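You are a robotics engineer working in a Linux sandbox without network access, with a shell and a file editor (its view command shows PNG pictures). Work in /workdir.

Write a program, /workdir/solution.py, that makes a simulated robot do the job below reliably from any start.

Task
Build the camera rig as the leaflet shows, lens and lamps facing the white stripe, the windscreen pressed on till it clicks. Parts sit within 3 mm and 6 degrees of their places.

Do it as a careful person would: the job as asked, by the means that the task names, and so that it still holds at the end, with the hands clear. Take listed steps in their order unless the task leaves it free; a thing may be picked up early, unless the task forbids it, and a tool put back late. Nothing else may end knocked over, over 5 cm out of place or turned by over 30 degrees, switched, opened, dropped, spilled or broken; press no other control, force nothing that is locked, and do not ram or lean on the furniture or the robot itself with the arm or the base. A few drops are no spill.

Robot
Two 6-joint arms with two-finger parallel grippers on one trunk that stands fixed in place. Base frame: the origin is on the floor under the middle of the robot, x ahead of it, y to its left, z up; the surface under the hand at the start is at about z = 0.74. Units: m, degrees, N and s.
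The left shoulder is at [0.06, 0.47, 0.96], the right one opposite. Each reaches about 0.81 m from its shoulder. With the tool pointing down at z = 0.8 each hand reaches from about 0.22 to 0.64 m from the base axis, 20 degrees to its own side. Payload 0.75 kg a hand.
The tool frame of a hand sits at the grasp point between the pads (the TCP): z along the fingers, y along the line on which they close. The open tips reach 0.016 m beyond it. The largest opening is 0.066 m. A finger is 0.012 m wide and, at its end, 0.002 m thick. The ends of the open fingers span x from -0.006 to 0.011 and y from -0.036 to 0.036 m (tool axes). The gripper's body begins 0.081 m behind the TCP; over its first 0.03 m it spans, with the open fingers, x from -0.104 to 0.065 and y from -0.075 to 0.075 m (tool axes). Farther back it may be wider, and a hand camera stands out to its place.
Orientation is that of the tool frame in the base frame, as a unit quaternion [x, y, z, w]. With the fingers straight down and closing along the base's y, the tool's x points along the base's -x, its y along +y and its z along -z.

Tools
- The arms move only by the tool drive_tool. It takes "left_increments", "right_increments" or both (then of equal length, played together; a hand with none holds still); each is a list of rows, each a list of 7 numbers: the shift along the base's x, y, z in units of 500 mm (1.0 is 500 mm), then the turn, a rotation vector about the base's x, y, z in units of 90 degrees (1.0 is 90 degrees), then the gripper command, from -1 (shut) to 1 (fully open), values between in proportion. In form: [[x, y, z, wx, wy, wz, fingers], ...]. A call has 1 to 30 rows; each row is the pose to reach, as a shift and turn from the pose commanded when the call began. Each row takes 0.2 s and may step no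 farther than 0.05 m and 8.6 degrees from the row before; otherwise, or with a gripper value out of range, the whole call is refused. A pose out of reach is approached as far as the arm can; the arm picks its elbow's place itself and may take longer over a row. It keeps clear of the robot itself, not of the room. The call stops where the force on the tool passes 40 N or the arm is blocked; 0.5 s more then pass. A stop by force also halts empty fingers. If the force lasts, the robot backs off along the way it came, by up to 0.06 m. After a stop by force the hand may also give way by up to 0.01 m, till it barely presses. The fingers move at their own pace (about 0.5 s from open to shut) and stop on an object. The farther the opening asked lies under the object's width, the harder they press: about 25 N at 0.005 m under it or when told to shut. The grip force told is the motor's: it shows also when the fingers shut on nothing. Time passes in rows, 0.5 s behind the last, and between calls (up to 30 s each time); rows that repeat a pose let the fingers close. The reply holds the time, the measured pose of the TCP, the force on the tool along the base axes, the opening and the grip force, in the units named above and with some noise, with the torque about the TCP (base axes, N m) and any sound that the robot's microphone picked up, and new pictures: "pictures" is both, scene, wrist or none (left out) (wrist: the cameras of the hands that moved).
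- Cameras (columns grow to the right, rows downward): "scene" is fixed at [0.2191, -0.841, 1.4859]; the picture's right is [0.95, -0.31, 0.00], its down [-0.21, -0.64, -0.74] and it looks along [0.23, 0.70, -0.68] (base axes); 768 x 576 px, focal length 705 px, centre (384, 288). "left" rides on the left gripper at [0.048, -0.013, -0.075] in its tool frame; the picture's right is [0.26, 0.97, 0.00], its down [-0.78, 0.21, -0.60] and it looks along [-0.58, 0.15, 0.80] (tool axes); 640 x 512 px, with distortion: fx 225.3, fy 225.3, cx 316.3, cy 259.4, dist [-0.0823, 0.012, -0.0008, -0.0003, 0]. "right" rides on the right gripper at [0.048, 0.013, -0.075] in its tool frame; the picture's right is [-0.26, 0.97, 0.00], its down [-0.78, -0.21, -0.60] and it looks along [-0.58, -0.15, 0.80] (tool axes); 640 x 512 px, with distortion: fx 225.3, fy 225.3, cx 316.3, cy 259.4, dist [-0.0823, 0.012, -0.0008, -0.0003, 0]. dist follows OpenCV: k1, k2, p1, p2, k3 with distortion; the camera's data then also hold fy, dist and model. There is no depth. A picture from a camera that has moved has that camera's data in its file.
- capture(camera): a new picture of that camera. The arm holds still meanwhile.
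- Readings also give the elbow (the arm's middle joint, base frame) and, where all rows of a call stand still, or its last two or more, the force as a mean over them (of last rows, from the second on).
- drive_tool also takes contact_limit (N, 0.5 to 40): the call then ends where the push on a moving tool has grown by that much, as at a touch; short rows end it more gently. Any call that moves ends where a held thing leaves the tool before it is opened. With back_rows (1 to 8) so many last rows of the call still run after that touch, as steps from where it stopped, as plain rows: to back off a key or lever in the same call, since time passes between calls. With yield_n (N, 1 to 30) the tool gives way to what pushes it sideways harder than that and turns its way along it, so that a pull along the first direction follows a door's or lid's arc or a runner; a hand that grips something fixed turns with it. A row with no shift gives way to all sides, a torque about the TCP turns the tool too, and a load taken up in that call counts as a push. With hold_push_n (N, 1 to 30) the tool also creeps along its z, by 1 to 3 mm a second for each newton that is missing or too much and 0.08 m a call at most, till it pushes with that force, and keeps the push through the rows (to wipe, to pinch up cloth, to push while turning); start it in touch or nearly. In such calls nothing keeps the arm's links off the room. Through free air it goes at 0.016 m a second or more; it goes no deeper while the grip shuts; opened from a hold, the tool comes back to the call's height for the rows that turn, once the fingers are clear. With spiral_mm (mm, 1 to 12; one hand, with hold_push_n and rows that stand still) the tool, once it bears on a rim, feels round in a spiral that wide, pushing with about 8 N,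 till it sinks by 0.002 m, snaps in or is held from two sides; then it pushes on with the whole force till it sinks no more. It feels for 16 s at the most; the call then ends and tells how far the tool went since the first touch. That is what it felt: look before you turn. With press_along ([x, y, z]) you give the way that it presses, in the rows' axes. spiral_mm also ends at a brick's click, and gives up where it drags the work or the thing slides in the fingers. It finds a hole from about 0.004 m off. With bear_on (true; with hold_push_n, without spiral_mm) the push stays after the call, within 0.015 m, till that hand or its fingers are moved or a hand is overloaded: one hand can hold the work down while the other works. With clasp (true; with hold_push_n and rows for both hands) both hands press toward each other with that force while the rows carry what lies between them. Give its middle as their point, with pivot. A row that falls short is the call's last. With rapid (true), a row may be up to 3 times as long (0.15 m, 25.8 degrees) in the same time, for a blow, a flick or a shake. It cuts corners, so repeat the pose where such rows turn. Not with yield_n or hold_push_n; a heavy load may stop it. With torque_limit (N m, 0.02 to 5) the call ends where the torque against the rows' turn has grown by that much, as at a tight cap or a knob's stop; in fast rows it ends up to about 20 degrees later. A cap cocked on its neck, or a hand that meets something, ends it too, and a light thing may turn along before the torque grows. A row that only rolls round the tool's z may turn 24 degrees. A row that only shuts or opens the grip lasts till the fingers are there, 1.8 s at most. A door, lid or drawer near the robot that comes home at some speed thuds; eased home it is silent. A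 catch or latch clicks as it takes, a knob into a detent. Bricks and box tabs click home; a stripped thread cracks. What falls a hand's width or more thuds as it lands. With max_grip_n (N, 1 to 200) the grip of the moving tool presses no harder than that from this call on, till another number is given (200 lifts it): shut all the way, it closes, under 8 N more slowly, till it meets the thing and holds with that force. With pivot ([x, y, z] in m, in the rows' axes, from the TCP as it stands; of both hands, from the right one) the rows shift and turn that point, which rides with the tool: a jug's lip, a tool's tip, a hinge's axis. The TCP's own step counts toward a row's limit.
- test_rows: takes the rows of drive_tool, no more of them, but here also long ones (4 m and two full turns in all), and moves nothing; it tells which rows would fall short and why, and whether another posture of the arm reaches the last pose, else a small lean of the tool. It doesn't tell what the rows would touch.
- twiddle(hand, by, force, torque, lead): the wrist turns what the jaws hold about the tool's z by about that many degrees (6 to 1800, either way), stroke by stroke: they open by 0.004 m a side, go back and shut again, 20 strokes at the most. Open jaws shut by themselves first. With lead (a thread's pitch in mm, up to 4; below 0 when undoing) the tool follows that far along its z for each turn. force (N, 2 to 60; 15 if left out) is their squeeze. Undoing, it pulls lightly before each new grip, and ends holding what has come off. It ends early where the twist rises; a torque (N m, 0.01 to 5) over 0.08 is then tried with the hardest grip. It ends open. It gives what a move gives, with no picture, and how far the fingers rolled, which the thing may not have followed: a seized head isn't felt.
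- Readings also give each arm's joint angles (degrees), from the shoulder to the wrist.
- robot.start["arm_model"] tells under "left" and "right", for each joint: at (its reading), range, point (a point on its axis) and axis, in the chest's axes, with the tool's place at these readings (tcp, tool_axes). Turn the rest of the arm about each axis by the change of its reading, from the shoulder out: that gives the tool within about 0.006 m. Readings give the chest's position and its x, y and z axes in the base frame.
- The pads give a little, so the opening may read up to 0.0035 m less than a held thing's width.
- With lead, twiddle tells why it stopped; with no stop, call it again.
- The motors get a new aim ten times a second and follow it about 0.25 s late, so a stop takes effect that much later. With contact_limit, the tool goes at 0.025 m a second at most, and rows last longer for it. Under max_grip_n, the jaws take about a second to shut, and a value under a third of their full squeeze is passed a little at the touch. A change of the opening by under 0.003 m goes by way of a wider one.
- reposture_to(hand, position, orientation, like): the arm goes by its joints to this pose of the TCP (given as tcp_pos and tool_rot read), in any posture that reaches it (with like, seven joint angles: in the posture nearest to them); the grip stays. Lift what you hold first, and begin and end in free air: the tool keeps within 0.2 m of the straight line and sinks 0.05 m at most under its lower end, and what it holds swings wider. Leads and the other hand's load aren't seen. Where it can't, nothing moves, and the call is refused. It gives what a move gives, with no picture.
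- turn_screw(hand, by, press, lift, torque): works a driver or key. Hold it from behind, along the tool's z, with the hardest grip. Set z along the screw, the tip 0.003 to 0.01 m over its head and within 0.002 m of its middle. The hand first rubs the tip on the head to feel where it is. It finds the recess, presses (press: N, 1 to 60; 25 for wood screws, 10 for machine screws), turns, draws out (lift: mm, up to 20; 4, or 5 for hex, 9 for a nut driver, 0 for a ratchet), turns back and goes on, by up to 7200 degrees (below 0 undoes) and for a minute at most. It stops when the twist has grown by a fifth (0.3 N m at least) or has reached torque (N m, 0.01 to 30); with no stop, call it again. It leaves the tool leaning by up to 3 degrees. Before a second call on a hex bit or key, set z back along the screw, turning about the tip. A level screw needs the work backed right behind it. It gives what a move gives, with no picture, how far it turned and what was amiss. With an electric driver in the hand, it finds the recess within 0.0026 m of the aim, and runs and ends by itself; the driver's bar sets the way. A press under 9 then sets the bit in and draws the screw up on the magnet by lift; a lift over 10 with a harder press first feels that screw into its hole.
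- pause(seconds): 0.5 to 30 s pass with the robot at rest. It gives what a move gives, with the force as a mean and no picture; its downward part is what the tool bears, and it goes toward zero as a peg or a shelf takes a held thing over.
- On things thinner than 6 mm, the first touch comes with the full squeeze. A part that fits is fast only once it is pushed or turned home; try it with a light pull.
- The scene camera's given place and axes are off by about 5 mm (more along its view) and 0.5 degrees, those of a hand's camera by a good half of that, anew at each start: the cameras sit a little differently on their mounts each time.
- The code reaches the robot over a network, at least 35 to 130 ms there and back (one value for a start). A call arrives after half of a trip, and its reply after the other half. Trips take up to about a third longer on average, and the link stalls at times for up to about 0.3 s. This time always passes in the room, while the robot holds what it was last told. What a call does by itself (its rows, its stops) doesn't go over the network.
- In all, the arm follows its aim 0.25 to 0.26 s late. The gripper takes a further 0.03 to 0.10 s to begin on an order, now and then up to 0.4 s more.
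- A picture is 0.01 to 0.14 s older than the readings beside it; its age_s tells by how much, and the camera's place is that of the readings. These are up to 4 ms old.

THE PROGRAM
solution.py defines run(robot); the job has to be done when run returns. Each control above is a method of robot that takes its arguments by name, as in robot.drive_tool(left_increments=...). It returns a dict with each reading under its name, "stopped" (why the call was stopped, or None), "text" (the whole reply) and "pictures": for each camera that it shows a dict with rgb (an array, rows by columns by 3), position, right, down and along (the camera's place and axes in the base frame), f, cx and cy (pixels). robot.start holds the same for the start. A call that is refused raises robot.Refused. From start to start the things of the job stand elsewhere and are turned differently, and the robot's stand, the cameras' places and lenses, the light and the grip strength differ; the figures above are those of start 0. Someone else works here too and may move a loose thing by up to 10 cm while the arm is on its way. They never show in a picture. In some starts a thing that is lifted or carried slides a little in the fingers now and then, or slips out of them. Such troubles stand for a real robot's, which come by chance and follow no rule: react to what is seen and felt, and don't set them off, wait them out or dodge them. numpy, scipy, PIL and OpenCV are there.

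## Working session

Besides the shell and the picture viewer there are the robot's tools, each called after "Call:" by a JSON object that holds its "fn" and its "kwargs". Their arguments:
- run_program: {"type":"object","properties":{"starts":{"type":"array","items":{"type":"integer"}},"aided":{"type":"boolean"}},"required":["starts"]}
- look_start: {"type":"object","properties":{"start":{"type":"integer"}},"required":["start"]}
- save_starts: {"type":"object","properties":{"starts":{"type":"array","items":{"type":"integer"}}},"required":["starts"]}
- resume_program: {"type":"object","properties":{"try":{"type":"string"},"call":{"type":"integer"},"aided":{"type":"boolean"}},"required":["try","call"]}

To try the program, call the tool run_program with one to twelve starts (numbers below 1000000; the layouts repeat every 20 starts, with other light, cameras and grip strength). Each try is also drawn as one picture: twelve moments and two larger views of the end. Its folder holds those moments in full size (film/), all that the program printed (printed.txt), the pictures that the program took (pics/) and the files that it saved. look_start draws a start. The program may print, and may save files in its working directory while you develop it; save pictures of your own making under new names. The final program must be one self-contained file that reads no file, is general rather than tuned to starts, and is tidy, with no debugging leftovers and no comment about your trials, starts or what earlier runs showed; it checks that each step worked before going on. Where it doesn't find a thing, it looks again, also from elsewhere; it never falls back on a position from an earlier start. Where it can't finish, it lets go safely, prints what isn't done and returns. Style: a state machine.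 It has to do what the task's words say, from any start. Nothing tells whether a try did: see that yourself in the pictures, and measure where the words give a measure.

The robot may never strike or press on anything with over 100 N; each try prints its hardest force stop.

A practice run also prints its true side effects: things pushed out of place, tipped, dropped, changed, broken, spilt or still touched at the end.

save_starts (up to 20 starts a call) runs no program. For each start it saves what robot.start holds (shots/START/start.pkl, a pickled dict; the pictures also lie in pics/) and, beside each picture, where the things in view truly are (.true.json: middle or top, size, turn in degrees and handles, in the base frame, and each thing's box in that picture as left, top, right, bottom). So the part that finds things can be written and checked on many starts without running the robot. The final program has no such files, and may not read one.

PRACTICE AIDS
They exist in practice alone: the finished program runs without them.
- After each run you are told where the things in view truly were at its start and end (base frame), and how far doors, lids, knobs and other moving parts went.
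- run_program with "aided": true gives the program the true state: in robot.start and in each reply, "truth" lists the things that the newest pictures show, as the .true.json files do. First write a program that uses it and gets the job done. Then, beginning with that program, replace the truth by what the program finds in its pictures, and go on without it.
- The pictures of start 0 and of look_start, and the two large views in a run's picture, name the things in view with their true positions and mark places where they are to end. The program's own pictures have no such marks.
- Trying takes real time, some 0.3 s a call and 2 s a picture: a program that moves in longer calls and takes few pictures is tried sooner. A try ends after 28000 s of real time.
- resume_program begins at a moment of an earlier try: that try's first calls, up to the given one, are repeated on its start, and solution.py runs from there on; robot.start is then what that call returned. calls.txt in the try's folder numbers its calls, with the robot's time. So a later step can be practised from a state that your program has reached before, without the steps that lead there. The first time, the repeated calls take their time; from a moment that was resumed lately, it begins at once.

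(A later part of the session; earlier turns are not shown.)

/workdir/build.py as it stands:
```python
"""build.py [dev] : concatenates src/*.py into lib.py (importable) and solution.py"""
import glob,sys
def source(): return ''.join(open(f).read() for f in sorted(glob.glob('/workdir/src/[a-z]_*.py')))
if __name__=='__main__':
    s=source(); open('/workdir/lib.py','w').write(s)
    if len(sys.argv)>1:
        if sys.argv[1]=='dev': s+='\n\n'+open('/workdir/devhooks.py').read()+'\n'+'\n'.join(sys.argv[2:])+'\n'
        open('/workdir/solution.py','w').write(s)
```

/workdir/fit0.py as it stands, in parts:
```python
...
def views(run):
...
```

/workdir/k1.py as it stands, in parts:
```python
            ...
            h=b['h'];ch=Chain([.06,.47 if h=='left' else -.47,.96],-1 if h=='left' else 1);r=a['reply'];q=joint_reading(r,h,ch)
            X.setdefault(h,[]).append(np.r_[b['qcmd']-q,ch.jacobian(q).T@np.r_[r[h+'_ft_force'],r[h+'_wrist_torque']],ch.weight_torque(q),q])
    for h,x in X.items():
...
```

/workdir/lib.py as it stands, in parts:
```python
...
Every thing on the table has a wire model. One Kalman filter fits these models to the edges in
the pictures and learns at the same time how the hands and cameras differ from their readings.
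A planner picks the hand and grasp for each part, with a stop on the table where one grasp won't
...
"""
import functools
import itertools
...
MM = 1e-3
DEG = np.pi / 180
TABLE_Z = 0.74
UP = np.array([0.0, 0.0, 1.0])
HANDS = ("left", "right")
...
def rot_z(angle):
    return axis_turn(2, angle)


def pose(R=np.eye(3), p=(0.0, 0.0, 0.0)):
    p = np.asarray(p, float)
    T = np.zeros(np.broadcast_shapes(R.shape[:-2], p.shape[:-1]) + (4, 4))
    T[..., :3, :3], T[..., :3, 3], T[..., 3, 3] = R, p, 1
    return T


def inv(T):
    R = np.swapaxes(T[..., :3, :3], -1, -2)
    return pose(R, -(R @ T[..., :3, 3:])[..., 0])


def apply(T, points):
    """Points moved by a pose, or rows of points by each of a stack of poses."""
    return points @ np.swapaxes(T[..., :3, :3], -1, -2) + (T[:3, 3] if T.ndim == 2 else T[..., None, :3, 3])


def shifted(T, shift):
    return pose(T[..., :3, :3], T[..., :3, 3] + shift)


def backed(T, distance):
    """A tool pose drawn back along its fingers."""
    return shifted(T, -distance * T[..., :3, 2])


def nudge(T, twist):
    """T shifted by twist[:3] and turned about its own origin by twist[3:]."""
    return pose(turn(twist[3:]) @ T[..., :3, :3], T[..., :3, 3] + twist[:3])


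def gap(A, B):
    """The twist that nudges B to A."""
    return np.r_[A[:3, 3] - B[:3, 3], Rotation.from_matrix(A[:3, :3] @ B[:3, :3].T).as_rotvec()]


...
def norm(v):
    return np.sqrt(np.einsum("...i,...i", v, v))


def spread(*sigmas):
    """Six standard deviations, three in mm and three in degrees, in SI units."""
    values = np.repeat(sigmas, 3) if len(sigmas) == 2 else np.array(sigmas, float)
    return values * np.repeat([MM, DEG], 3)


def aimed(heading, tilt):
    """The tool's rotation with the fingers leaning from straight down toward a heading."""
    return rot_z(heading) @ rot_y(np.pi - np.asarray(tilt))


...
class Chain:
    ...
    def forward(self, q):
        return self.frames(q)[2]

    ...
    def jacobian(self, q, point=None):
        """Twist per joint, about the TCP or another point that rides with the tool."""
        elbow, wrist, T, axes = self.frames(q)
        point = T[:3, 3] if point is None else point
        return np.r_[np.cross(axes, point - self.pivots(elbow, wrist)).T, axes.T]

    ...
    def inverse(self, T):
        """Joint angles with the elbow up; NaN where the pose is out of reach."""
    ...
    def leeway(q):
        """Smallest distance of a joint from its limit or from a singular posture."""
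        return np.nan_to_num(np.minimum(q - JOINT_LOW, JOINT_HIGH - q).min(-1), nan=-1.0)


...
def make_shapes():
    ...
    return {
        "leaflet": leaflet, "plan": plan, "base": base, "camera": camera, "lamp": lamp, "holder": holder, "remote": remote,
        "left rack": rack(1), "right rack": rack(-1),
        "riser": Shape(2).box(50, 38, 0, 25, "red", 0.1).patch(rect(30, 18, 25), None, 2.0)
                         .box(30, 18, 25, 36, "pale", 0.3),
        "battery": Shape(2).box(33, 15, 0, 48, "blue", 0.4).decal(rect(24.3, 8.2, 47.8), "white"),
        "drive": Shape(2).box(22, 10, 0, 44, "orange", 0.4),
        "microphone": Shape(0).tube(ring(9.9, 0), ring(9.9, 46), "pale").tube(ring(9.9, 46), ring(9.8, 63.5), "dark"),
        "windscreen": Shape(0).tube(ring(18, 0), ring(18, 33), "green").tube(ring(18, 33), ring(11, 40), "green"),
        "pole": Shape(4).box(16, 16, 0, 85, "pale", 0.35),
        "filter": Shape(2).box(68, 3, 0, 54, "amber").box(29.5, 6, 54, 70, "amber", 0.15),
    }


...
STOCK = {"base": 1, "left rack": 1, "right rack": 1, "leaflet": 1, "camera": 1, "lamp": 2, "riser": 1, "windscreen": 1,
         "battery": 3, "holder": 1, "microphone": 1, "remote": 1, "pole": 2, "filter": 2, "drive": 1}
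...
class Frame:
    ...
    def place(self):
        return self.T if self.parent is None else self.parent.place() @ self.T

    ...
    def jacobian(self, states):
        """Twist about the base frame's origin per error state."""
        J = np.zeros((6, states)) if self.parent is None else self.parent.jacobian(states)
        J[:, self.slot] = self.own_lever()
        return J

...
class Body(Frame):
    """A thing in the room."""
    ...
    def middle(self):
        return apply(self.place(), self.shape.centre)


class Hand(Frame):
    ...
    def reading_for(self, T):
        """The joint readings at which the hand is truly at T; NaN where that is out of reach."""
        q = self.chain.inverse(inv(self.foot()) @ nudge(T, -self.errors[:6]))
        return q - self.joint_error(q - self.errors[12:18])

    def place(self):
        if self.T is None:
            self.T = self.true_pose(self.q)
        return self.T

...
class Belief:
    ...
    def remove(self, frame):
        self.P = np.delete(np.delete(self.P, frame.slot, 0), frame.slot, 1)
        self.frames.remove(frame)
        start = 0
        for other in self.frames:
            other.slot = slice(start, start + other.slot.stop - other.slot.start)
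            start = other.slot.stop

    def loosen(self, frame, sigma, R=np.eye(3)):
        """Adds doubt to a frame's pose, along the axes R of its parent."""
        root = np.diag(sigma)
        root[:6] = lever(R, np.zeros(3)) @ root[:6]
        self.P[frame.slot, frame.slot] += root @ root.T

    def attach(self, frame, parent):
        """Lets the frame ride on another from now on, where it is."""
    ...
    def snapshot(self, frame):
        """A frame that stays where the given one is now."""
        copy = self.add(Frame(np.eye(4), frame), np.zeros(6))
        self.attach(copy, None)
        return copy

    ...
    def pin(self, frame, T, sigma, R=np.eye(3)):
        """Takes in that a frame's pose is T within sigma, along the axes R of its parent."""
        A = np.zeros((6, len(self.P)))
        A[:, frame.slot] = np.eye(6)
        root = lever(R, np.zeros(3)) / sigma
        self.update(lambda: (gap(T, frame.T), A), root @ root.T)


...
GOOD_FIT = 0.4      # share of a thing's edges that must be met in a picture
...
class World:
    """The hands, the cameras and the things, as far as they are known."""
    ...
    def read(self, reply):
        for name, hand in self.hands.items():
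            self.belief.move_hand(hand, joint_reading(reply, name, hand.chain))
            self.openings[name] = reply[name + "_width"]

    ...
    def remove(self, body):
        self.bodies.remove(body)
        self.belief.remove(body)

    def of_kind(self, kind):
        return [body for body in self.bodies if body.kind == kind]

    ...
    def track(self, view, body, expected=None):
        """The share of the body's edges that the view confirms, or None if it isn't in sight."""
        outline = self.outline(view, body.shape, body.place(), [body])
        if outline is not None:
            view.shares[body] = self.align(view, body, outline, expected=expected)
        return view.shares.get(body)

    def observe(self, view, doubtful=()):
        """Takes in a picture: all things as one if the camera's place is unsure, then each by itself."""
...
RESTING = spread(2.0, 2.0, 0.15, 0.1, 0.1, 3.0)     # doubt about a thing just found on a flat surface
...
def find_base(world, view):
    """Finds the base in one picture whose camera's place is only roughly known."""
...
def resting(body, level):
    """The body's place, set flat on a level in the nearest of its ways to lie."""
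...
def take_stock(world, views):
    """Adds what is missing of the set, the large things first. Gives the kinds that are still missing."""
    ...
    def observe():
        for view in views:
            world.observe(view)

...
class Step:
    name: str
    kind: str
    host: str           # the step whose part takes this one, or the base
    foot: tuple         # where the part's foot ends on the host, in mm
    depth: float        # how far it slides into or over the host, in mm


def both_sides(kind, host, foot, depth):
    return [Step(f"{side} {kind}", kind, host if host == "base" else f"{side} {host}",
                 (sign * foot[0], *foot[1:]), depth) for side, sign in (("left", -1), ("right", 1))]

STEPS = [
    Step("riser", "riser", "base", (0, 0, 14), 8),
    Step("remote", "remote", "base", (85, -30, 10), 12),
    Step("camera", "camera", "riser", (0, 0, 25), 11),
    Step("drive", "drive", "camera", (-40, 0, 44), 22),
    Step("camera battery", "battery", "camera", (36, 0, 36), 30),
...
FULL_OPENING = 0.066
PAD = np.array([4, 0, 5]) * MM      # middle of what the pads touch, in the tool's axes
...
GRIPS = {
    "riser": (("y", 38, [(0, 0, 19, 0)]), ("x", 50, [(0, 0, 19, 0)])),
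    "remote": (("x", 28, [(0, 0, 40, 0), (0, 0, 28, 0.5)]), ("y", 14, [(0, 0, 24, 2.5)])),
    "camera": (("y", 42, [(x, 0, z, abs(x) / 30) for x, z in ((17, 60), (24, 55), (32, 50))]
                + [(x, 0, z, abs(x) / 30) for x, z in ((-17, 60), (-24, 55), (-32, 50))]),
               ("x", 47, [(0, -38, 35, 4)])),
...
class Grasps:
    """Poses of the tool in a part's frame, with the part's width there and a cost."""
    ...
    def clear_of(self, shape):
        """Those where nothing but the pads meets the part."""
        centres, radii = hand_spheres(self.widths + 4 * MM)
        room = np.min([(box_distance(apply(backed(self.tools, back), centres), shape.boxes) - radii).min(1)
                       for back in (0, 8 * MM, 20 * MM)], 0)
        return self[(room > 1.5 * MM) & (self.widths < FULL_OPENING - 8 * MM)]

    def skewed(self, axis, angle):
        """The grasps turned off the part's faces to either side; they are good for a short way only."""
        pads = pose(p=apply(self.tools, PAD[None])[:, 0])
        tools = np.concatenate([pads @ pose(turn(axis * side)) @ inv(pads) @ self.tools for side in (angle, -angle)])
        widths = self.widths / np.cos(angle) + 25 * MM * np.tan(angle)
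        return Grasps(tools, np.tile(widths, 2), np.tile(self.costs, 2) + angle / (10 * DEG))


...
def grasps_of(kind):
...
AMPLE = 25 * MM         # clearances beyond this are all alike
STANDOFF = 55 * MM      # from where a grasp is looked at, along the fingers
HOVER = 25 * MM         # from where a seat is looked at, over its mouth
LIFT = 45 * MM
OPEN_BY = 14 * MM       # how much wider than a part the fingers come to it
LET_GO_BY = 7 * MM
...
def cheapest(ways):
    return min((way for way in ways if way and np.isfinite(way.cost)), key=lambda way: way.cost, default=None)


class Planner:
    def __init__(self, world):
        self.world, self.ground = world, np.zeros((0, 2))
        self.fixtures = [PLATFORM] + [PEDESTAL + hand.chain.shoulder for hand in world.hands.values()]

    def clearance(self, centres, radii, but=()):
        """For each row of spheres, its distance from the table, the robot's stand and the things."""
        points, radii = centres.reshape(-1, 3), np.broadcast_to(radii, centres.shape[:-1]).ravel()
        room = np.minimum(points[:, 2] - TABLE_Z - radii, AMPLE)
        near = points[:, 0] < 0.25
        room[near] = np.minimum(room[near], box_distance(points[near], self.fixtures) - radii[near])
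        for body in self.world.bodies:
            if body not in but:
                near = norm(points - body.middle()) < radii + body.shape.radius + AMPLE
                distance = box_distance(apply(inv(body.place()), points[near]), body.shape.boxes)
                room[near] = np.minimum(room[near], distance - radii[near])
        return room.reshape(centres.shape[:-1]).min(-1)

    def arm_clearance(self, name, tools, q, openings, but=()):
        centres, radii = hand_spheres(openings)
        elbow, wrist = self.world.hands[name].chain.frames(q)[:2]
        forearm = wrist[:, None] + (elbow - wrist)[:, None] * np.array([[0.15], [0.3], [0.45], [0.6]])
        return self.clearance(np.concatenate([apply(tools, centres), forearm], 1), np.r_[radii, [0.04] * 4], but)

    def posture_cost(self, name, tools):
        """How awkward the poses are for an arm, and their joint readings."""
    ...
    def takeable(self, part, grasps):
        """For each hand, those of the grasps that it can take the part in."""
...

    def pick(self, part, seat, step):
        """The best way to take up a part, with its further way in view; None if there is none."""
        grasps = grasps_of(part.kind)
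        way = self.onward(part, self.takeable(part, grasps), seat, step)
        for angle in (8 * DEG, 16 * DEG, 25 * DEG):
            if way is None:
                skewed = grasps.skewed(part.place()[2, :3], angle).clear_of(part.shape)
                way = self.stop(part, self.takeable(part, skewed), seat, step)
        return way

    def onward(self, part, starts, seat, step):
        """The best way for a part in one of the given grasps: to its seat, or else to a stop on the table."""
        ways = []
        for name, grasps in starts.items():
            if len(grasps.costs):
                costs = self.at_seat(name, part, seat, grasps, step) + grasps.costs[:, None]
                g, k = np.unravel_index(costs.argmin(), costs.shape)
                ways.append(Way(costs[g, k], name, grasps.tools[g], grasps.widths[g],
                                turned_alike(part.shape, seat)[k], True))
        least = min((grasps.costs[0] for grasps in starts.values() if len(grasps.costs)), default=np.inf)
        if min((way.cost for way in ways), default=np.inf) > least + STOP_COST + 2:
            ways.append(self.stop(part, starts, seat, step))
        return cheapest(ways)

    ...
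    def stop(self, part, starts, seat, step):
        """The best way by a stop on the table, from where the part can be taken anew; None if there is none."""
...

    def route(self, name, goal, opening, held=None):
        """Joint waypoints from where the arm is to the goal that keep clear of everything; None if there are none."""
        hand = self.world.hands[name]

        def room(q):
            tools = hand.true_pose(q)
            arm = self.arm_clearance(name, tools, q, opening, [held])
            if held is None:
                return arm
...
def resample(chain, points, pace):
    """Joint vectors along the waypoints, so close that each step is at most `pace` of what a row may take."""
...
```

```bash
cd /workdir && export OMP_NUM_THREADS=1 OPENBLAS_NUM_THREADS=1 && python - <<'EOF'
s=open('src/g_planner.py').read()
a=s.index('    def pick(');b=s.index('    def onward(')
s=s[:a]+'''    def skewed_starts(self, part):
        """Grasps off the part's faces, the least skewed first."""
        for angle in (8 * DEG, 16 * DEG, 25 * DEG):
            yield self.takeable(part, grasps_of(part.kind).skewed(part.place()[2, :3], angle).clear_of(part.shape))

    def pick(self, part, seat, step):
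        """The best way to take up a part, with its further way in view; None if there is none."""
        return (self.onward(part, self.takeable(part, grasps_of(part.kind)), seat, step)
                or next(filter(None, (self.stop(part, starts, seat, step) for starts in self.skewed_starts(part))), None))

    def rescue(self, part, base):
        """A way to a stop on the table for a part that can't be reached once the rig has grown; else None."""
        step = next(step for step in reversed(STEPS) if step.kind == part.kind)
        places = {"base": base.place()}
        for other in STEPS:
            places[other.name] = places[other.host] @ other.seat
        rig = [Body(other.kind, places[other.name]) for other in STEPS[:STEPS.index(step)]]
        later = Planner(self.world, rig)
        if any(len(grasps.costs) for grasps in later.takeable(part, grasps_of(part.kind)).values()):
            return None
        options = itertools.chain([self.takeable(part, grasps_of(part.kind))], self.skewed_starts(part))
        return next(filter(None, (later.stop(part, starts, places[step.name], step) for starts in options)), None)

'''+s[b:]
s=s.replace('''    def __init__(self, world):
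        self.world, self.ground = world, np.zeros((0, 2))
''','''    def __init__(self, world, foreseen=()):
        self.world, self.foreseen, self.ground = world, list(foreseen), np.zeros((0, 2))
''')
s=s.replace('''        for body in self.world.bodies:
            if body not in but:
                near = norm(points''','''        for body in self.world.bodies + self.foreseen:
            if body not in but:
                near = norm(points''')
s=s.replace('''    depth: float        # how far it slides into or over the host, in mm
''','''    depth: float        # how far it slides into or over the host, in mm

    @property
    def seat(self):
        return pose(p=np.array(self.foot) * MM)
''')
s=s.replace('''    def route(self''','''    def lookout(self, point, earlier=()):
        """A hand and joint readings from which its camera has a point in view, away from the earlier eyes."""
        turns = np.array([aimed(heading * DEG, tilt * DEG) @ rot_z((heading - spin) * DEG) for heading, tilt, spin in
                          itertools.product(range(-180, 180, 30), (10, 25, 40), range(-90, 91, 45))])
        tools = np.concatenate([pose(turns, point - turns @ [0, 0, distance]) for distance in (0.14, 0.18, 0.23)])
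        offers = []
        for name in HANDS:
            cost, q = self.posture_cost(name, tools)
            live = np.flatnonzero(np.isfinite(cost))
            live = live[self.arm_clearance(name, tools[live], q[live], FULL_OPENING) >= AMPLE] if len(live) else live
            eyes = (tools[live] @ self.world.cameras[name].T)[:, :3, 3]
            cost = cost[live] + 10 * norm(eyes - point) + 0.3 * norm(q[live] - self.world.hands[name].q)
            for eye in earlier:
                cost += 5 * (1 - norm(eyes - eye) / 0.2).clip(0)
            if len(live):
                offers.append((cost.min(), name, q[live[cost.argmin()]]))
        return min(offers, key=lambda offer: offer[0])[1:] if offers else None

    def route(self''')
open('src/g_planner.py','w').write(s)
EOF
cat > src/h_arms.py <<'EOF'


# ---------------------------------------------------------------- moving the arms

FRICTION = np.array([0.2, 0.85, 0.4, 0.18, 0.18, 0.15]) * DEG       # by how much each joint trails its command
STIFFNESS = np.array([45.0, 60.0, 40.0, 8.0, 16.0, 8.0])            # N m per radian
TURNING_ERROR, RUNNING_ERROR = 0.12 * DEG, 0.025 * DEG              # of a joint that turns round, or goes on
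ROWS_PER_CALL = 20


class Setback(Exception):
    """A step didn't go as planned."""


class Arm:
    """Turns paths of joint readings into commands that make up for the joints' friction and load."""

    def __init__(self, name, hand):
        self.name, self.hand, self.opening = name, hand, FULL_OPENING
        self.lead = np.zeros(6)     # commanded less read joint angles
        self.play = np.zeros(6)     # the part of the lead that friction takes up

    @property
    def command(self):
        return self.hand.q + self.lead

    def along(self, path, exact=True):
        """Commands for a path; on an exact path a joint that turns round first takes up its play."""
        q, load, commands = self.hand.q, self.lead - self.play, [self.command]
        for target in path:
            play = np.where(np.abs(target - q) > 0.01 * DEG, np.sign(target - q) * FRICTION, self.play)
            if exact and np.abs(play - self.play).max() > 0.6 * DEG:
                commands.append(q + load + play)
            commands.append(target + load + play)
            q, self.play = target, play
        return resample(self.hand.chain, commands, 0.9)[1:]

    def readings(self, tools):
        path = self.hand.reading_for(np.asarray(tools))
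        if not (self.hand.chain.leeway(path) > -2.5 * DEG).all():
            raise Setback("out of reach")
        return path

    def line(self, goals, pace):
        """Joint readings along straight lines through poses of the tool, `pace` apart."""
        start, tools = self.hand.place(), []
        for goal in goals:
            twist = gap(goal, start)
            count = int(np.ceil(max(norm(twist[:3]) / pace, norm(twist[3:]) / (6 * DEG), 1)))
            tools += [nudge(start, twist * k / count) for k in range(1, count + 1)]
            start = goal
        return self.readings(tools)

    def fine_step(self, goal, point, ahead, sigma):
        """Readings that bring the tool near the goal most surely, judged at a point that rides with the tool.

        Joints that would have to turn round, now or for the way ahead, stay put where the others can do without.
        """
        chain, q = self.hand.chain, self.hand.q
        wanted, further = self.readings([goal, shifted(goal, 6 * MM * ahead)]) - q
        further -= wanted
        A = chain.jacobian(q, apply(chain.forward(q), point))
        A[:3] -= np.outer(ahead, ahead) @ A[:3] * (1 - sigma[0] / sigma[2])
        A /= np.r_[[sigma[0]] * 3, sigma[3:]][:, None]
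        options = []
        for free in map(np.array, itertools.product((False, True), repeat=6)):
            step = np.zeros(6)
            step[free] = np.linalg.lstsq(A[:, free], A @ wanted, rcond=None)[0]
            now = free * np.where(step * self.play > 0, RUNNING_ERROR, TURNING_ERROR)
            later = (np.where(free, step, self.play) * further < 0) * np.minimum(np.abs(further), TURNING_ERROR)
            options.append((norm(A @ (step - wanted)) ** 2 + (A ** 2).sum(0) @ (now ** 2 + later ** 2), step))
        return q + min(options, key=lambda option: option[0])[1]

    def pushing(self, force, point):
        """The lead with which the tool pushes with a force at a point that rides with it."""
        chain, q = self.hand.chain, self.hand.q
        torque = chain.jacobian(q, apply(chain.forward(q), point))[:3].T @ force
        return torque / STIFFNESS + np.tanh(torque / (STIFFNESS * FRICTION)) * FRICTION

    def rows(self, commands):
        start, grip = self.hand.chain.forward(self.command), 2 * self.opening / FULL_OPENING - 1
        units = np.repeat([0.5, np.pi / 2], 3)
        return [[*(gap(T, start) / units).tolist(), float(grip)] for T in self.hand.chain.forward(commands)]


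class Driver:
    """Plays commands on the robot and keeps the world's readings up to date."""

    def __init__(self, robot, world):
        self.robot, self.world = robot, world
        self.arms = {name: Arm(name, hand) for name, hand in world.hands.items()}

    def play(self, commands, look=False, **options):
        """Plays the commands of one arm or both; for a picture they rest a moment longer."""
        count = max(map(len, commands.values())) + look
        for first in range(0, count, ROWS_PER_CALL):
            numbers = np.arange(first, min(first + ROWS_PER_CALL, count))
            chunk = {self.arms[name]: path[numbers.clip(0, len(path) - 1)] for name, path in commands.items()}
            reply = self.robot.drive_tool(pictures="wrist" if look and numbers[-1] == count - 1 else "none", **options,
                                          **{arm.name + "_increments": arm.rows(path) for arm, path in chunk.items()})
            self.world.read(reply)
            for arm, path in chunk.items():
                arm.lead = path[-1] - arm.hand.q
                if reply["stopped"]:
                    arm.lead, arm.play = np.zeros((2, 6))
            if reply["stopped"]:
                raise Setback(reply["stopped"])
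        return reply

    def travel(self, paths, look=False):
        """Moves through free air, after which an empty hand's lead is all friction."""
        reply = self.play({name: self.arms[name].along(path, False) for name, path in paths.items()}, look)
        for arm in (self.arms[name] for name in paths):
            if arm.opening > 0:
                arm.lead = arm.play.copy()
        return reply

    def slide(self, name, goals, look=False, pace=15 * MM):
        arm = self.arms[name]
        return self.play({name: arm.along(arm.line(goals, pace))}, look)

    def creep(self, name, goal, point, ahead, sigma, look=False):
        arm = self.arms[name]
        before, target = arm.hand.q, arm.fine_step(goal, point, ahead, sigma)
        reply = self.play({name: arm.along([target])}, look)
        stuck = (arm.hand.q - before) * (target - before) < 0.3 * (target - before) ** 2
        arm.play -= stuck * np.sign(arm.play) * 0.08 * DEG
        return reply

    def push(self, name, force, point, look=False):
        """Pushes with a force, or relaxes the arm if that is zero."""
        arm = self.arms[name]
        lead = arm.pushing(force, point)
        arm.play = lead.clip(-FRICTION, FRICTION)
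        return self.play({name: resample(arm.hand.chain, [arm.command, arm.hand.q + lead], 0.25)[1:]}, look)

    def grip(self, name, opening, look=False):
        arm = self.arms[name]
        arm.opening = min(opening, FULL_OPENING)
        return self.play({name: np.array([arm.command] * 2)}, look)
EOF
cat > src/i_job.py <<'EOF'


# ---------------------------------------------------------------- the job

# Poses of the left hand for the first look round (x, y, z, heading, tilt); the right hand mirrors them.
PARKED = (0.30, 0.50, 1.05, 0, 10)
LOOK_ROUND = (PARKED, (0.48, 0.30, 0.95, 25, -30), (0.37, 0.18, 0.94, -20, -17), (0.41, 0.26, 0.96, -22, 17),
              (0.56, 0.20, 0.95, -7, 33))
SEARCH_POINTS = [(x, y, TABLE_Z) for y in (0.0, 0.22, -0.22, 0.44, -0.44) for x in (0.38, 0.6)]
MOST_SETBACKS = 8       # for one step


class State(enum.Enum):
    SURVEY = enum.auto()
    CHOOSE = enum.auto()
    SEARCH = enum.auto()
    APPROACH = enum.auto()
    GRASP = enum.auto()
    CARRY = enum.auto()
    SET_DOWN = enum.auto()
    INSERT = enum.auto()
    PRESS_HOME = enum.auto()
    CHECK = enum.auto()
    RECOVER = enum.auto()
    FINISH = enum.auto()
    DONE = enum.auto()


def least_gap(shape, place, seat):
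    """The twist from a seat to a place, in the seat's axes, with turns that leave the shape alike taken out."""
    twist = gap(inv(seat) @ place, np.eye(4))
    local = inv(seat) @ place
    period = 2 * np.pi / shape.symmetry if shape.symmetry else 1e-9
    alike = pose(rot_z(period * np.round(np.arctan2(local[1, 0] - local[0, 1], local[0, 0] + local[1, 1]) / period)))
    return gap(local @ inv(alike), np.eye(4)), alike


class Job:
    """The state machine: each state is the method of its name and gives the next state."""

    def __init__(self, robot):
        self.robot, self.world = robot, World(robot.start)
        self.belief, self.planner, self.driver = self.world.belief, Planner(self.world), Driver(robot, self.world)
        self.built, self.setbacks = {}, collections.Counter()
        self.step = self.part = self.way = self.lost_at = None
        self.name, self.views, self.unchecked = "left", [], []

    def run(self):
        state = State.SURVEY
        while state is not State.DONE:
            try:
                state = getattr(self, state.name.lower())()
            except (Setback, self.robot.Refused) as setback:
                print(f"{self.step.name if self.step else 'look round'}: {setback}")
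                state = State.DONE if state is State.FINISH else State.RECOVER

    # ---- what is at hand

    @property
    def hand(self):
        return self.world.hands[self.name]

    @property
    def holding(self):
        return self.part is not None and self.part.parent is self.hand

    @property
    def host(self):
        return self.built[self.step.host]

    @property
    def seat(self):
        return self.host.place() @ self.step.seat

    def loose(self, kind=None):
        return [body for body in self.world.bodies if body.kind in GRIPS and kind in (None, body.kind)
                and body not in self.built.values()]

    # ---- looking

    def see(self, reply, name=None, doubtful=(), calibrate=False):
        """Takes in a hand camera's picture; the last few views are kept for finding things."""
        name = name or self.name
        view = self.world.view(name, reply["pictures"][name], calibrate)
        self.world.observe(view, doubtful)
        return view

    def keep(self, view):
        """Keeps a view for later, with the camera's place as it is now."""
        if view.camera.parent is not None:
            view.camera = self.belief.snapshot(view.camera)
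        self.views.append(view)

    def forget_views(self):
        for view in self.views:
            if view.camera not in self.world.cameras.values():
                self.belief.remove(view.camera)
        self.views = []

    def lose(self, body, view=None):
        """Gives up a thing's place; a picture that should have shown it may show where it is now."""
        self.lost_at = np.r_[body.middle()[:2], TABLE_Z]
        self.world.remove(body)
        if body is self.part:
            self.part = None
        if view:
            self.keep(view)

    # ---- moving

    def posted(self, name, x, y, z, heading, tilt):
        chain = self.world.hands[name].chain
        return chain.inverse(pose(aimed(-chain.sign * heading * DEG, tilt * DEG), (x, -chain.sign * y, z)))

    def travel(self, name, goal, look=False):
        """Takes an arm to the joint readings, clear of all things; the other arm is parked first."""
        for other in HANDS:
            if other != name:
                self.park(other)
        self.name = name
        return self.follow_route(name, goal, look)

    def follow_route(self, name, goal, look=False):
        path = self.planner.route(name, goal, self.driver.arms[name].opening or self.world.openings[name],
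                                  self.part if self.holding else None)
        if path is None:
            raise Setback("no clear way")
        return self.driver.travel({name: path}, look)

    def park(self, name):
        goal = self.posted(name, *PARKED)
        if np.abs(self.world.hands[name].q - goal).max() > 5 * DEG:
            self.follow_route(name, goal)

    def reading(self, name, tool):
        return self.driver.arms[name].readings([tool])[0]

    def back_off(self, look=False):
        return self.driver.slide(self.name, [backed(self.hand.place(), STANDOFF)], look, 20 * MM)

    def let_go(self):
        """Relaxes the arm, opens the fingers, draws them back and looks at the part."""
        self.driver.push(self.name, np.zeros(3), np.zeros(3))
        self.belief.attach(self.part, self.host if self.way.seats else None)
        self.driver.grip(self.name, self.world.openings[self.name] + LET_GO_BY + 2 * MM)
        self.belief.loosen(self.part, spread(1.0, 2.0))
        return self.see(self.back_off(look=True), doubtful=[self.part])

    # ---- the part in the hand

    def feel_part(self):
        if self.world.openings[self.name] < self.held_width - 4 * MM:
            raise Setback("the part has slipped out")

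    def see_held(self, reply):
        """Takes in a picture with the part in the hand, where it may have slid between the pads."""
        self.feel_part()
        before = self.part.T
        self.belief.loosen(self.part, spread(1.5, 0.2, 1.5, 0.5, 3.0, 0.5))
        view = self.see(reply)
        if view.shares.get(self.part, 0) < GOOD_FIT:
            self.belief.loosen(self.part, spread(5.0, 0.5, 6.0, 2.0, 12.0, 2.0))
            if (self.world.track(view, self.part) or 0) < GOOD_FIT:
                raise Setback("can't see how the part sits in the hand")
        if (np.abs(gap(self.part.T, before)) < spread(1.0, 1.5)).all():
            self.belief.pin(self.part, before, spread(0.5, 0.7))
        return view

    def aim(self, height):
        """The tool's pose that has the part's foot a height over its seat."""
        alike = least_gap(self.part.shape, self.part.place(), self.seat)[1]
        return shifted(self.seat @ alike, height * self.seat[:3, 2]) @ inv(self.part.T)

    def miss(self):
        """How the part lies against its seat."""
        return least_gap(self.part.shape, self.part.place(), self.seat)[0]

    def creep_to(self, height, look=False, slack=1.2):
        sigma = spread(0.3, 0.3, slack, 0.7, 0.7, 0.6 if self.part.shape.symmetry else 5.0)
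        return self.driver.creep(self.name, self.aim(height), self.part.T[:3, 3], -self.seat[:3, 2], sigma, look)

    # ---- states

    def survey(self):
        """Looks round with both hands and finds the things."""
        reply = self.robot.start
        for number, post in enumerate((None,) + LOOK_ROUND):
            if post:
                reply = self.driver.travel({name: [self.posted(name, *post)] for name in HANDS}, look=True)
            for name in HANDS:
                view = self.world.view(name, reply["pictures"][name], calibrate=number < 3)
                self.keep(view)
                if not self.world.of_kind("base"):
                    find_base(self.world, view)
                self.world.observe(view)
            if post is PARKED:
                self.keep(self.world.view("scene", self.robot.capture(camera="scene")["pictures"]["scene"]))
                self.world.observe(self.views[-1])
        take_stock(self.world, self.views)
        self.forget_views()
        self.unchecked = self.loose()
        return State.CHOOSE

    def choose(self):
        """Picks the next step, its part and the way to take it."""
        self.part = None
        self.step = next((step for step in STEPS if step.name not in self.built), None)
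        if self.step is None:
            return State.FINISH
        if not self.world.of_kind("base") or not self.world.of_kind("leaflet") or not self.loose(self.step.kind):
            return State.SEARCH
        self.built["base"], = self.world.of_kind("base")
        while self.unchecked:
            self.part = self.unchecked.pop()
            self.way = self.part in self.world.bodies and self.planner.rescue(self.part, self.built["base"])
            if self.way:
                self.rescuing = True
                return State.APPROACH
        self.rescuing = False
        ways = {part: self.planner.pick(part, self.seat, self.step) for part in self.loose(self.step.kind)}
        self.way = cheapest(ways.values())
        if self.way is None:
            raise Setback("no way to take the part")
        self.part = next(part for part, way in ways.items() if way is self.way)
        return State.APPROACH

    def search(self):
        """Looks for what is missing: in the last picture, around where it was, then all over the table."""
        points = ([] if self.lost_at is None else [self.lost_at] * 3) + SEARCH_POINTS
        for point in [None] + points:
            if point is not None:
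                lookout = self.planner.lookout(np.array(point), [view.camera.place()[:3, 3] for view in self.views])
                if lookout is None:
                    continue
                self.keep(self.see(self.travel(*lookout, look=True)))
            missing = take_stock(self.world, self.views[-3:]) if self.views else STOCK
            if "base" not in missing and "leaflet" not in missing and self.loose(self.step.kind):
                self.forget_views()
                return State.CHOOSE
        self.forget_views()
        self.setbacks[self.step] += MOST_SETBACKS // 2
        raise Setback("the part isn't to be seen")

    def approach(self):
        """Brings the open fingers round the part, with a look from afar and one from close by."""
        part, way = self.part, self.way
        self.driver.arms[way.hand].opening = min(way.width + OPEN_BY, FULL_OPENING)
        planned = part.place()
        reply = self.travel(way.hand, self.reading(way.hand, backed(planned @ way.tool, STANDOFF)), look=True)
        self.belief.loosen(part, spread(2.0, 2.0, 0.3, 0.3, 0.3, 3.0))
        view = self.see(reply, doubtful=[part], calibrate=True)
        if view.shares.get(part, 0) < GOOD_FIT:
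            self.lose(part, view)
            return State.SEARCH
        tool = part.place() @ way.tool
        view = self.see(self.driver.slide(way.hand, [backed(tool, STANDOFF - 8 * MM), backed(tool, 12 * MM)], True))
        if view.shares.get(part, 0) < GOOD_FIT:
            self.lose(part, self.see(self.back_off(look=True)))
            return State.SEARCH
        for _ in range(3):
            tool = part.place() @ way.tool
            self.driver.creep(way.hand, tool, PAD, tool[:3, 2], spread(0.5, 0.5, 0.8, 1.0, 1.0, 1.0))
            if (np.abs(gap(inv(tool) @ self.hand.place(), np.eye(4))) < spread(1.8, 1.2, 1.8, 2.0, 3.0, 2.0)).all():
                break
        return State.GRASP

    def grasp(self):
        """Shuts the fingers, checks the width, lifts the part and looks at how it sits."""
        part, self.origin = self.part, self.part.place()
        self.driver.grip(self.name, 0)
        self.held_width = self.world.openings[self.name]
        if not min(grip[1] for grip in GRIPS[part.kind]) * MM - 4.5 * MM < self.held_width < self.way.width + 3 * MM:
            self.belief.loosen(part, spread(3.0, 3.0, 0.5, 1.0, 1.0, 8.0))
            self.driver.grip(self.name, self.way.width + OPEN_BY)
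            raise Setback("the fingers missed the part")
        self.belief.attach(part, self.hand)
        self.belief.loosen(part, spread(0.8, 1.5, 0.8, 2.0, 2.0, 2.5))
        self.see_held(self.driver.slide(self.name, [shifted(self.hand.place(), LIFT * UP)], look=True))
        return State.CARRY

    def carry(self):
        """Plans anew for the grasp as it is, and carries the part over its seat or its stop."""
        part = self.part
        if not self.rescuing:
            grasp = {self.name: Grasps(inv(part.T)[None], np.array([self.held_width]), np.zeros(1))}
            square = np.abs(part.T[1, :2]).max() > np.cos(7 * DEG) or not part.shape.symmetry
            way = (self.planner.onward if square else self.planner.stop)(part, grasp, self.seat, self.step)
            self.way = way or dataclasses.replace(self.way, target=self.origin, seats=False)
        height = HOVER + self.way.seats * self.step.depth * MM
        tool = shifted(self.way.target, height * UP) @ inv(part.T)
        reply = self.travel(self.name, self.reading(self.name, tool), look=True)
        if self.way.seats and self.host.parent is not None:
            self.belief.loosen(self.host, spread(0.2, 0.7))
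        self.see_held(reply)
        return State.INSERT if self.way.seats else State.SET_DOWN

    def set_down(self):
        """Stands the part on the table."""
        part = self.part
        self.driver.slide(self.name, [shifted(self.way.target, h * UP) @ inv(part.T) for h in (12 * MM, -2 * MM)], pace=9 * MM)
        self.driver.push(self.name, -1.5 * UP, part.T[:3, 3])
        view = self.let_go()
        if view.shares.get(part, 0) < GOOD_FIT:
            self.lose(part, view)
            return State.SEARCH
        self.belief.pin(part, resting(part, TABLE_Z), RESTING * [100, 100, 2, 2, 2, 100])
        return State.CHOOSE

    def insert(self):
        """Lines the part up over the mouth by sight, and lets it in."""
        depth = self.step.depth * MM
        self.see_held(self.driver.slide(self.name, [self.aim(depth + 9 * MM)], look=True, pace=10 * MM))
        self.see_held(self.creep_to(depth + 4 * MM, look=True))
        for height in (2.5, 2.0, 1.5, 1.5):
            miss = self.miss()
            if norm(miss[:2]) < 0.6 * MM and norm(miss[3:]) < 1.5 * DEG and miss[2] < depth + 5 * MM:
                break
            self.creep_to(depth + height * MM)
        self.creep_to(depth - 5 * MM, slack=0.8)
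        if self.miss()[2] > depth - 3 * MM:
            self.driver.push(self.name, -4 * UP, self.part.T[:3, 3])
        if self.miss()[2] > depth - 3 * MM:
            raise Setback("the part stands on the rim")
        return State.PRESS_HOME

    def press_home(self):
        """Slides the part down to its seat and presses it there."""
        self.driver.slide(self.name, [shifted(self.hand.place(), -(self.miss()[2] + 1 * MM) * self.seat[:3, 2])], pace=8 * MM)
        for force in (4, 8, 14) + (20, 28) * (self.step.kind == "windscreen"):
            reply = self.driver.push(self.name, -force * UP, self.part.T[:3, 3])
            if "click" in reply["text"] or self.step.kind != "windscreen" and self.miss()[2] < 2.5 * MM:
                break
        return State.CHECK

    def check(self):
        """Lets go and makes sure by sight that the part sits in its place."""
        part, view = self.part, self.let_go()
        if view.shares.get(part, 0) < GOOD_FIT:
            print(self.step.name, "not confirmed")
        miss, alike = least_gap(part.shape, part.place(), self.seat)
        if norm(miss[:2]) > 3 * MM or miss[2] > 6 * MM or norm(miss[3:]) > 6 * DEG:
            self.belief.attach(part, None)
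            raise Setback("the part isn't in its place")
        part.T = part.T @ inv(alike)
        self.belief.pin(part, self.step.seat, spread(0.4, 0.4, 3.0, 1.2, 1.2, 1.2))
        self.built[self.step.name] = part
        return State.CHOOSE

    def recover(self):
        """Gets the hand clear after a setback, and goes on unless there were too many."""
        self.setbacks[self.step] += 1
        if self.holding and self.world.openings[self.name] < self.held_width - 4 * MM:
            self.lose(self.part)
            self.driver.arms[self.name].opening = FULL_OPENING
        if self.setbacks[self.step] > MOST_SETBACKS:
            return State.FINISH
        if self.holding:
            self.driver.push(self.name, np.zeros(3), np.zeros(3))
            self.driver.slide(self.name, [shifted(self.hand.place(), HOVER * UP)])
            return State.CARRY
        self.back_off()
        return State.CHOOSE

    def finish(self):
        """Draws the hands clear and tells what isn't done."""
        print("Not done:" if self.step else "The rig is built.", ", ".join(s.name for s in STEPS if s.name not in self.built))
        for name in HANDS:
            self.park(name)
        return State.DONE


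def run(robot):
    Job(robot).run()
EOF
sed -i 's/^import functools$/import collections\nimport dataclasses\nimport enum\nimport functools/' src/a_geometry.py
cat > devhooks.py <<'EOF'
import pickle, time, traceback
U = np.repeat([1e3, 1 / DEG], 3)
class Logged:
    def __init__(self, robot):
        self._r = robot; self.Refused = robot.Refused; self.start = robot.start; self.log = []; self.count = {}; self._t = time.time()
        self.n = 0; self.clock = 0
        self._add('start', {}, robot.start)
    def _add(self, name, kw, r):
        d = dict(r); d['pictures'] = {}
        for c, p in (r.get('pictures') or {}).items():
            d['pictures'][c] = {k: v for k, v in p.items() if k != 'rgb'}
            d['pictures'][c]['n'] = self.count[c] = self.count.get(c, -1) + 1
            p['n'] = self.count[c]
        self.clock = r.get('clock', self.clock)
        self.log.append(dict(call=name, kw=kw, reply=d, t=time.time() - self._t))
    def __getattr__(self, name):
        def f(**kw):
            self.n += 1
            try: r = getattr(self._r, name)(**kw)
            except self.Refused as e:
                self.log.append(dict(call=name, kw=kw, refused=str(e))); raise
            self._add(name, kw, r); return r
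        return f
def f1(v): return ' '.join('%.1f' % x for x in v)
STOP_AFTER = None; MAX_CLOCK = 1500; TRACE = []
def hook(job, robot):
    def note(*a): TRACE.append('%d %.0f ' % (robot.n, robot.clock) + ' '.join(map(str, a)))
    for st in State:
        n = st.name.lower()
        if hasattr(job, n):
            def wrapped(f=getattr(job, n), n=n):
                if robot.clock > MAX_CLOCK or STOP_AFTER in job.built and n == 'choose': return State.DONE
                try: r = f()
                except Setback as e: note('SETBACK', n, e); raise
                if n == 'choose' and job.part: note('==', job.step.name, job.part.kind, job.way.hand, 'cost %.1f' % job.way.cost, 'seats' if job.way.seats else 'stop', 'lean %.0f>%.0f' % tuple(np.arccos(-(T @ job.way.tool)[2, 2]) / DEG for T in (job.part.place(), job.way.target)), 'w %.0f' % (job.way.width * 1e3))
                else: note(n, '->', r.name)
                return r
            setattr(job, n, wrapped)
    def status():
        if job.part is None or job.part not in job.world.bodies or not job.way: return ''
        if job.holding and job.way.seats and norm(job.miss()[:3]) < .1: return 'miss ' + f1(job.miss() * U)
        if job.holding: return 'inhand ' + f1(gap(job.part.T, inv(job.way.tool)) * U)
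        if job.step and job.part.parent is job.built.get(job.step.host, 0): return 'seat ' + f1(job.miss() * U)
        return 'tool ' + f1(gap(inv(job.part.place() @ job.way.tool) @ job.hand.place(), np.eye(4)) * U)
    play = job.driver.play
    def played(commands, look=False, **kw):
        import sys
        try: r = play(commands, look, **kw)
        finally: robot.log[-1]['lead'] = {n: (a.lead.copy(), a.play.copy()) for n, a in job.driver.arms.items()}
        snd = [l for l in r['text'].split('\n') if 'sound' in l]
        note(' ', sys._getframe(1).f_code.co_name, max(map(len, commands.values())), status(), '| F', f1(r[job.name + '_ft_force']), 'w %.1f' % (r[job.name + '_width'] * 1e3), *snd)
        return r
    job.driver.play = played
    see = job.see
    def seen(reply, *a, **kw):
        v = see(reply, *a, **kw)
        note('    see', job.name[0] + str(reply['pictures'][job.name].get('n')), status(), '|', ' '.join('%s%d' % (b.kind[:3], 100 * s) for b, s in v.shares.items() if b is job.part or s < .4 or job.step and b is job.built.get(job.step.host)))
        if ON_SEE: ON_SEE(job, v, robot)
        return v
    job.see = seen
ON_SEE = None
def run(robot):
    robot = Logged(robot)
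    job = Job(robot); hook(job, robot)
    try: job.run()
    except Exception: print(traceback.format_exc()[-900:])
    finally:
        print('clock %.0f calls %d real %.0f cpu %.0f' % (robot.clock, robot.n, time.time() - robot._t, time.process_time()), dict((k.name if k else k, v) for k, v in job.setbacks.items()))
        pickle.dump(robot.log, open('log.pkl', 'wb')); open('trace.txt', 'w').write('\n'.join(TRACE) + '\n')
    return job
EOF
python build.py dev "STOP_AFTER='camera'; MAX_CLOCK=260" && python -c "import solution" && cp solution.py /tmp/sol_010.py; python -m pyflakes lib.py 2>/dev/null | head
```

```text
(no output)
```

Call:
{"fn": "run_program", "kwargs": {"starts": [43], "aided": true}}

```text
start 43: the program ran to its end; ended at 256 s after 117 calls; force stops 0; side effects: none; picture: runs/010_start43/film.png
truly, at the start (base frame, m): rig base middle [0.445, -0.056, 0.751], turned -103.0 degrees; camera riser middle [0.269, -0.004, 0.758], turned 101.0 degrees; video camera middle [0.249, -0.167, 0.773], turned -65.0 degrees; blue battery middle [0.523, 0.27, 0.764], turned -136.0 degrees; memory drive middle [0.259, -0.282, 0.768], turned -91.0 degrees; microphone holder middle [0.398, -0.268, 0.757], turned -72.0 degrees; pencil microphone middle [0.535, 0.174, 0.772], turned 120.0 degrees; shutter remote middle [0.422, -0.406, 0.768], turned -26.0 degrees; lamp pole middle [0.313, 0.184, 0.788], turned -97.0 degrees; panel lamp middle [0.283, 0.419, 0.777], turned -11.0 degrees; amber filter middle [0.323, 0.274, 0.781], turned -97.0 degrees; blue battery middle [0.434, 0.272, 0.764], turned -150.0 degrees; lamp pole middle [0.329, -0.291, 0.788], turned -91.0 degrees; panel lamp middle [0.532, -0.312, 0.777], turned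 -144.0 degrees; amber filter middle [0.329, -0.381, 0.781], turned -91.0 degrees; blue battery middle [0.355, -0.488, 0.764], turned 15.0 degrees
truly, at the end (base frame, m): rig base middle [0.445, -0.056, 0.751], turned -103.0 degrees; camera riser middle [0.444, -0.056, 0.772], turned 77.0 degrees; video camera middle [0.38, 0.07, 0.782], turned 152.0 degrees; blue battery middle [0.523, 0.27, 0.764], turned -136.0 degrees; memory drive middle [0.259, -0.282, 0.768], turned -91.0 degrees; microphone holder middle [0.398, -0.268, 0.757], turned -72.0 degrees; pencil microphone middle [0.535, 0.174, 0.772], turned 120.0 degrees; shutter remote middle [0.396, -0.132, 0.776], turned -103.0 degrees; lamp pole middle [0.313, 0.184, 0.788], turned -97.0 degrees; panel lamp middle [0.283, 0.419, 0.777], turned -11.0 degrees; amber filter middle [0.323, 0.274, 0.781], turned -97.0 degrees; blue battery middle [0.434, 0.272, 0.764], turned -150.0 degrees; lamp pole middle [0.329, -0.291, 0.788], turned -91.0 degrees; panel lamp middle [0.532, -0.312, 0.777], turned -144.0 degrees; amber filter middle [0.329, -0.381, 0.781], turned -91.0 degrees; blue battery middle [0.355, -0.488, 0.764], turned 15.0 degrees
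riser: can't see how the part sits in the hand
camera: no way to take the part
camera: no way to take the part
camera: no way to take the part
camera: no way to take the part
camera: no way to take the part
camera: no way to take the part
camera: out of reach
camera: out of reach
camera: out of reach
Not done: camera, drive, camera battery, holder, microphone, windscreen, left pole, right pole, left lamp, right lamp, left battery, right battery, left filter, right filter
clock 256 calls 117 real 564 cpu 86 {'riser': 1, 'camera': 9}
```

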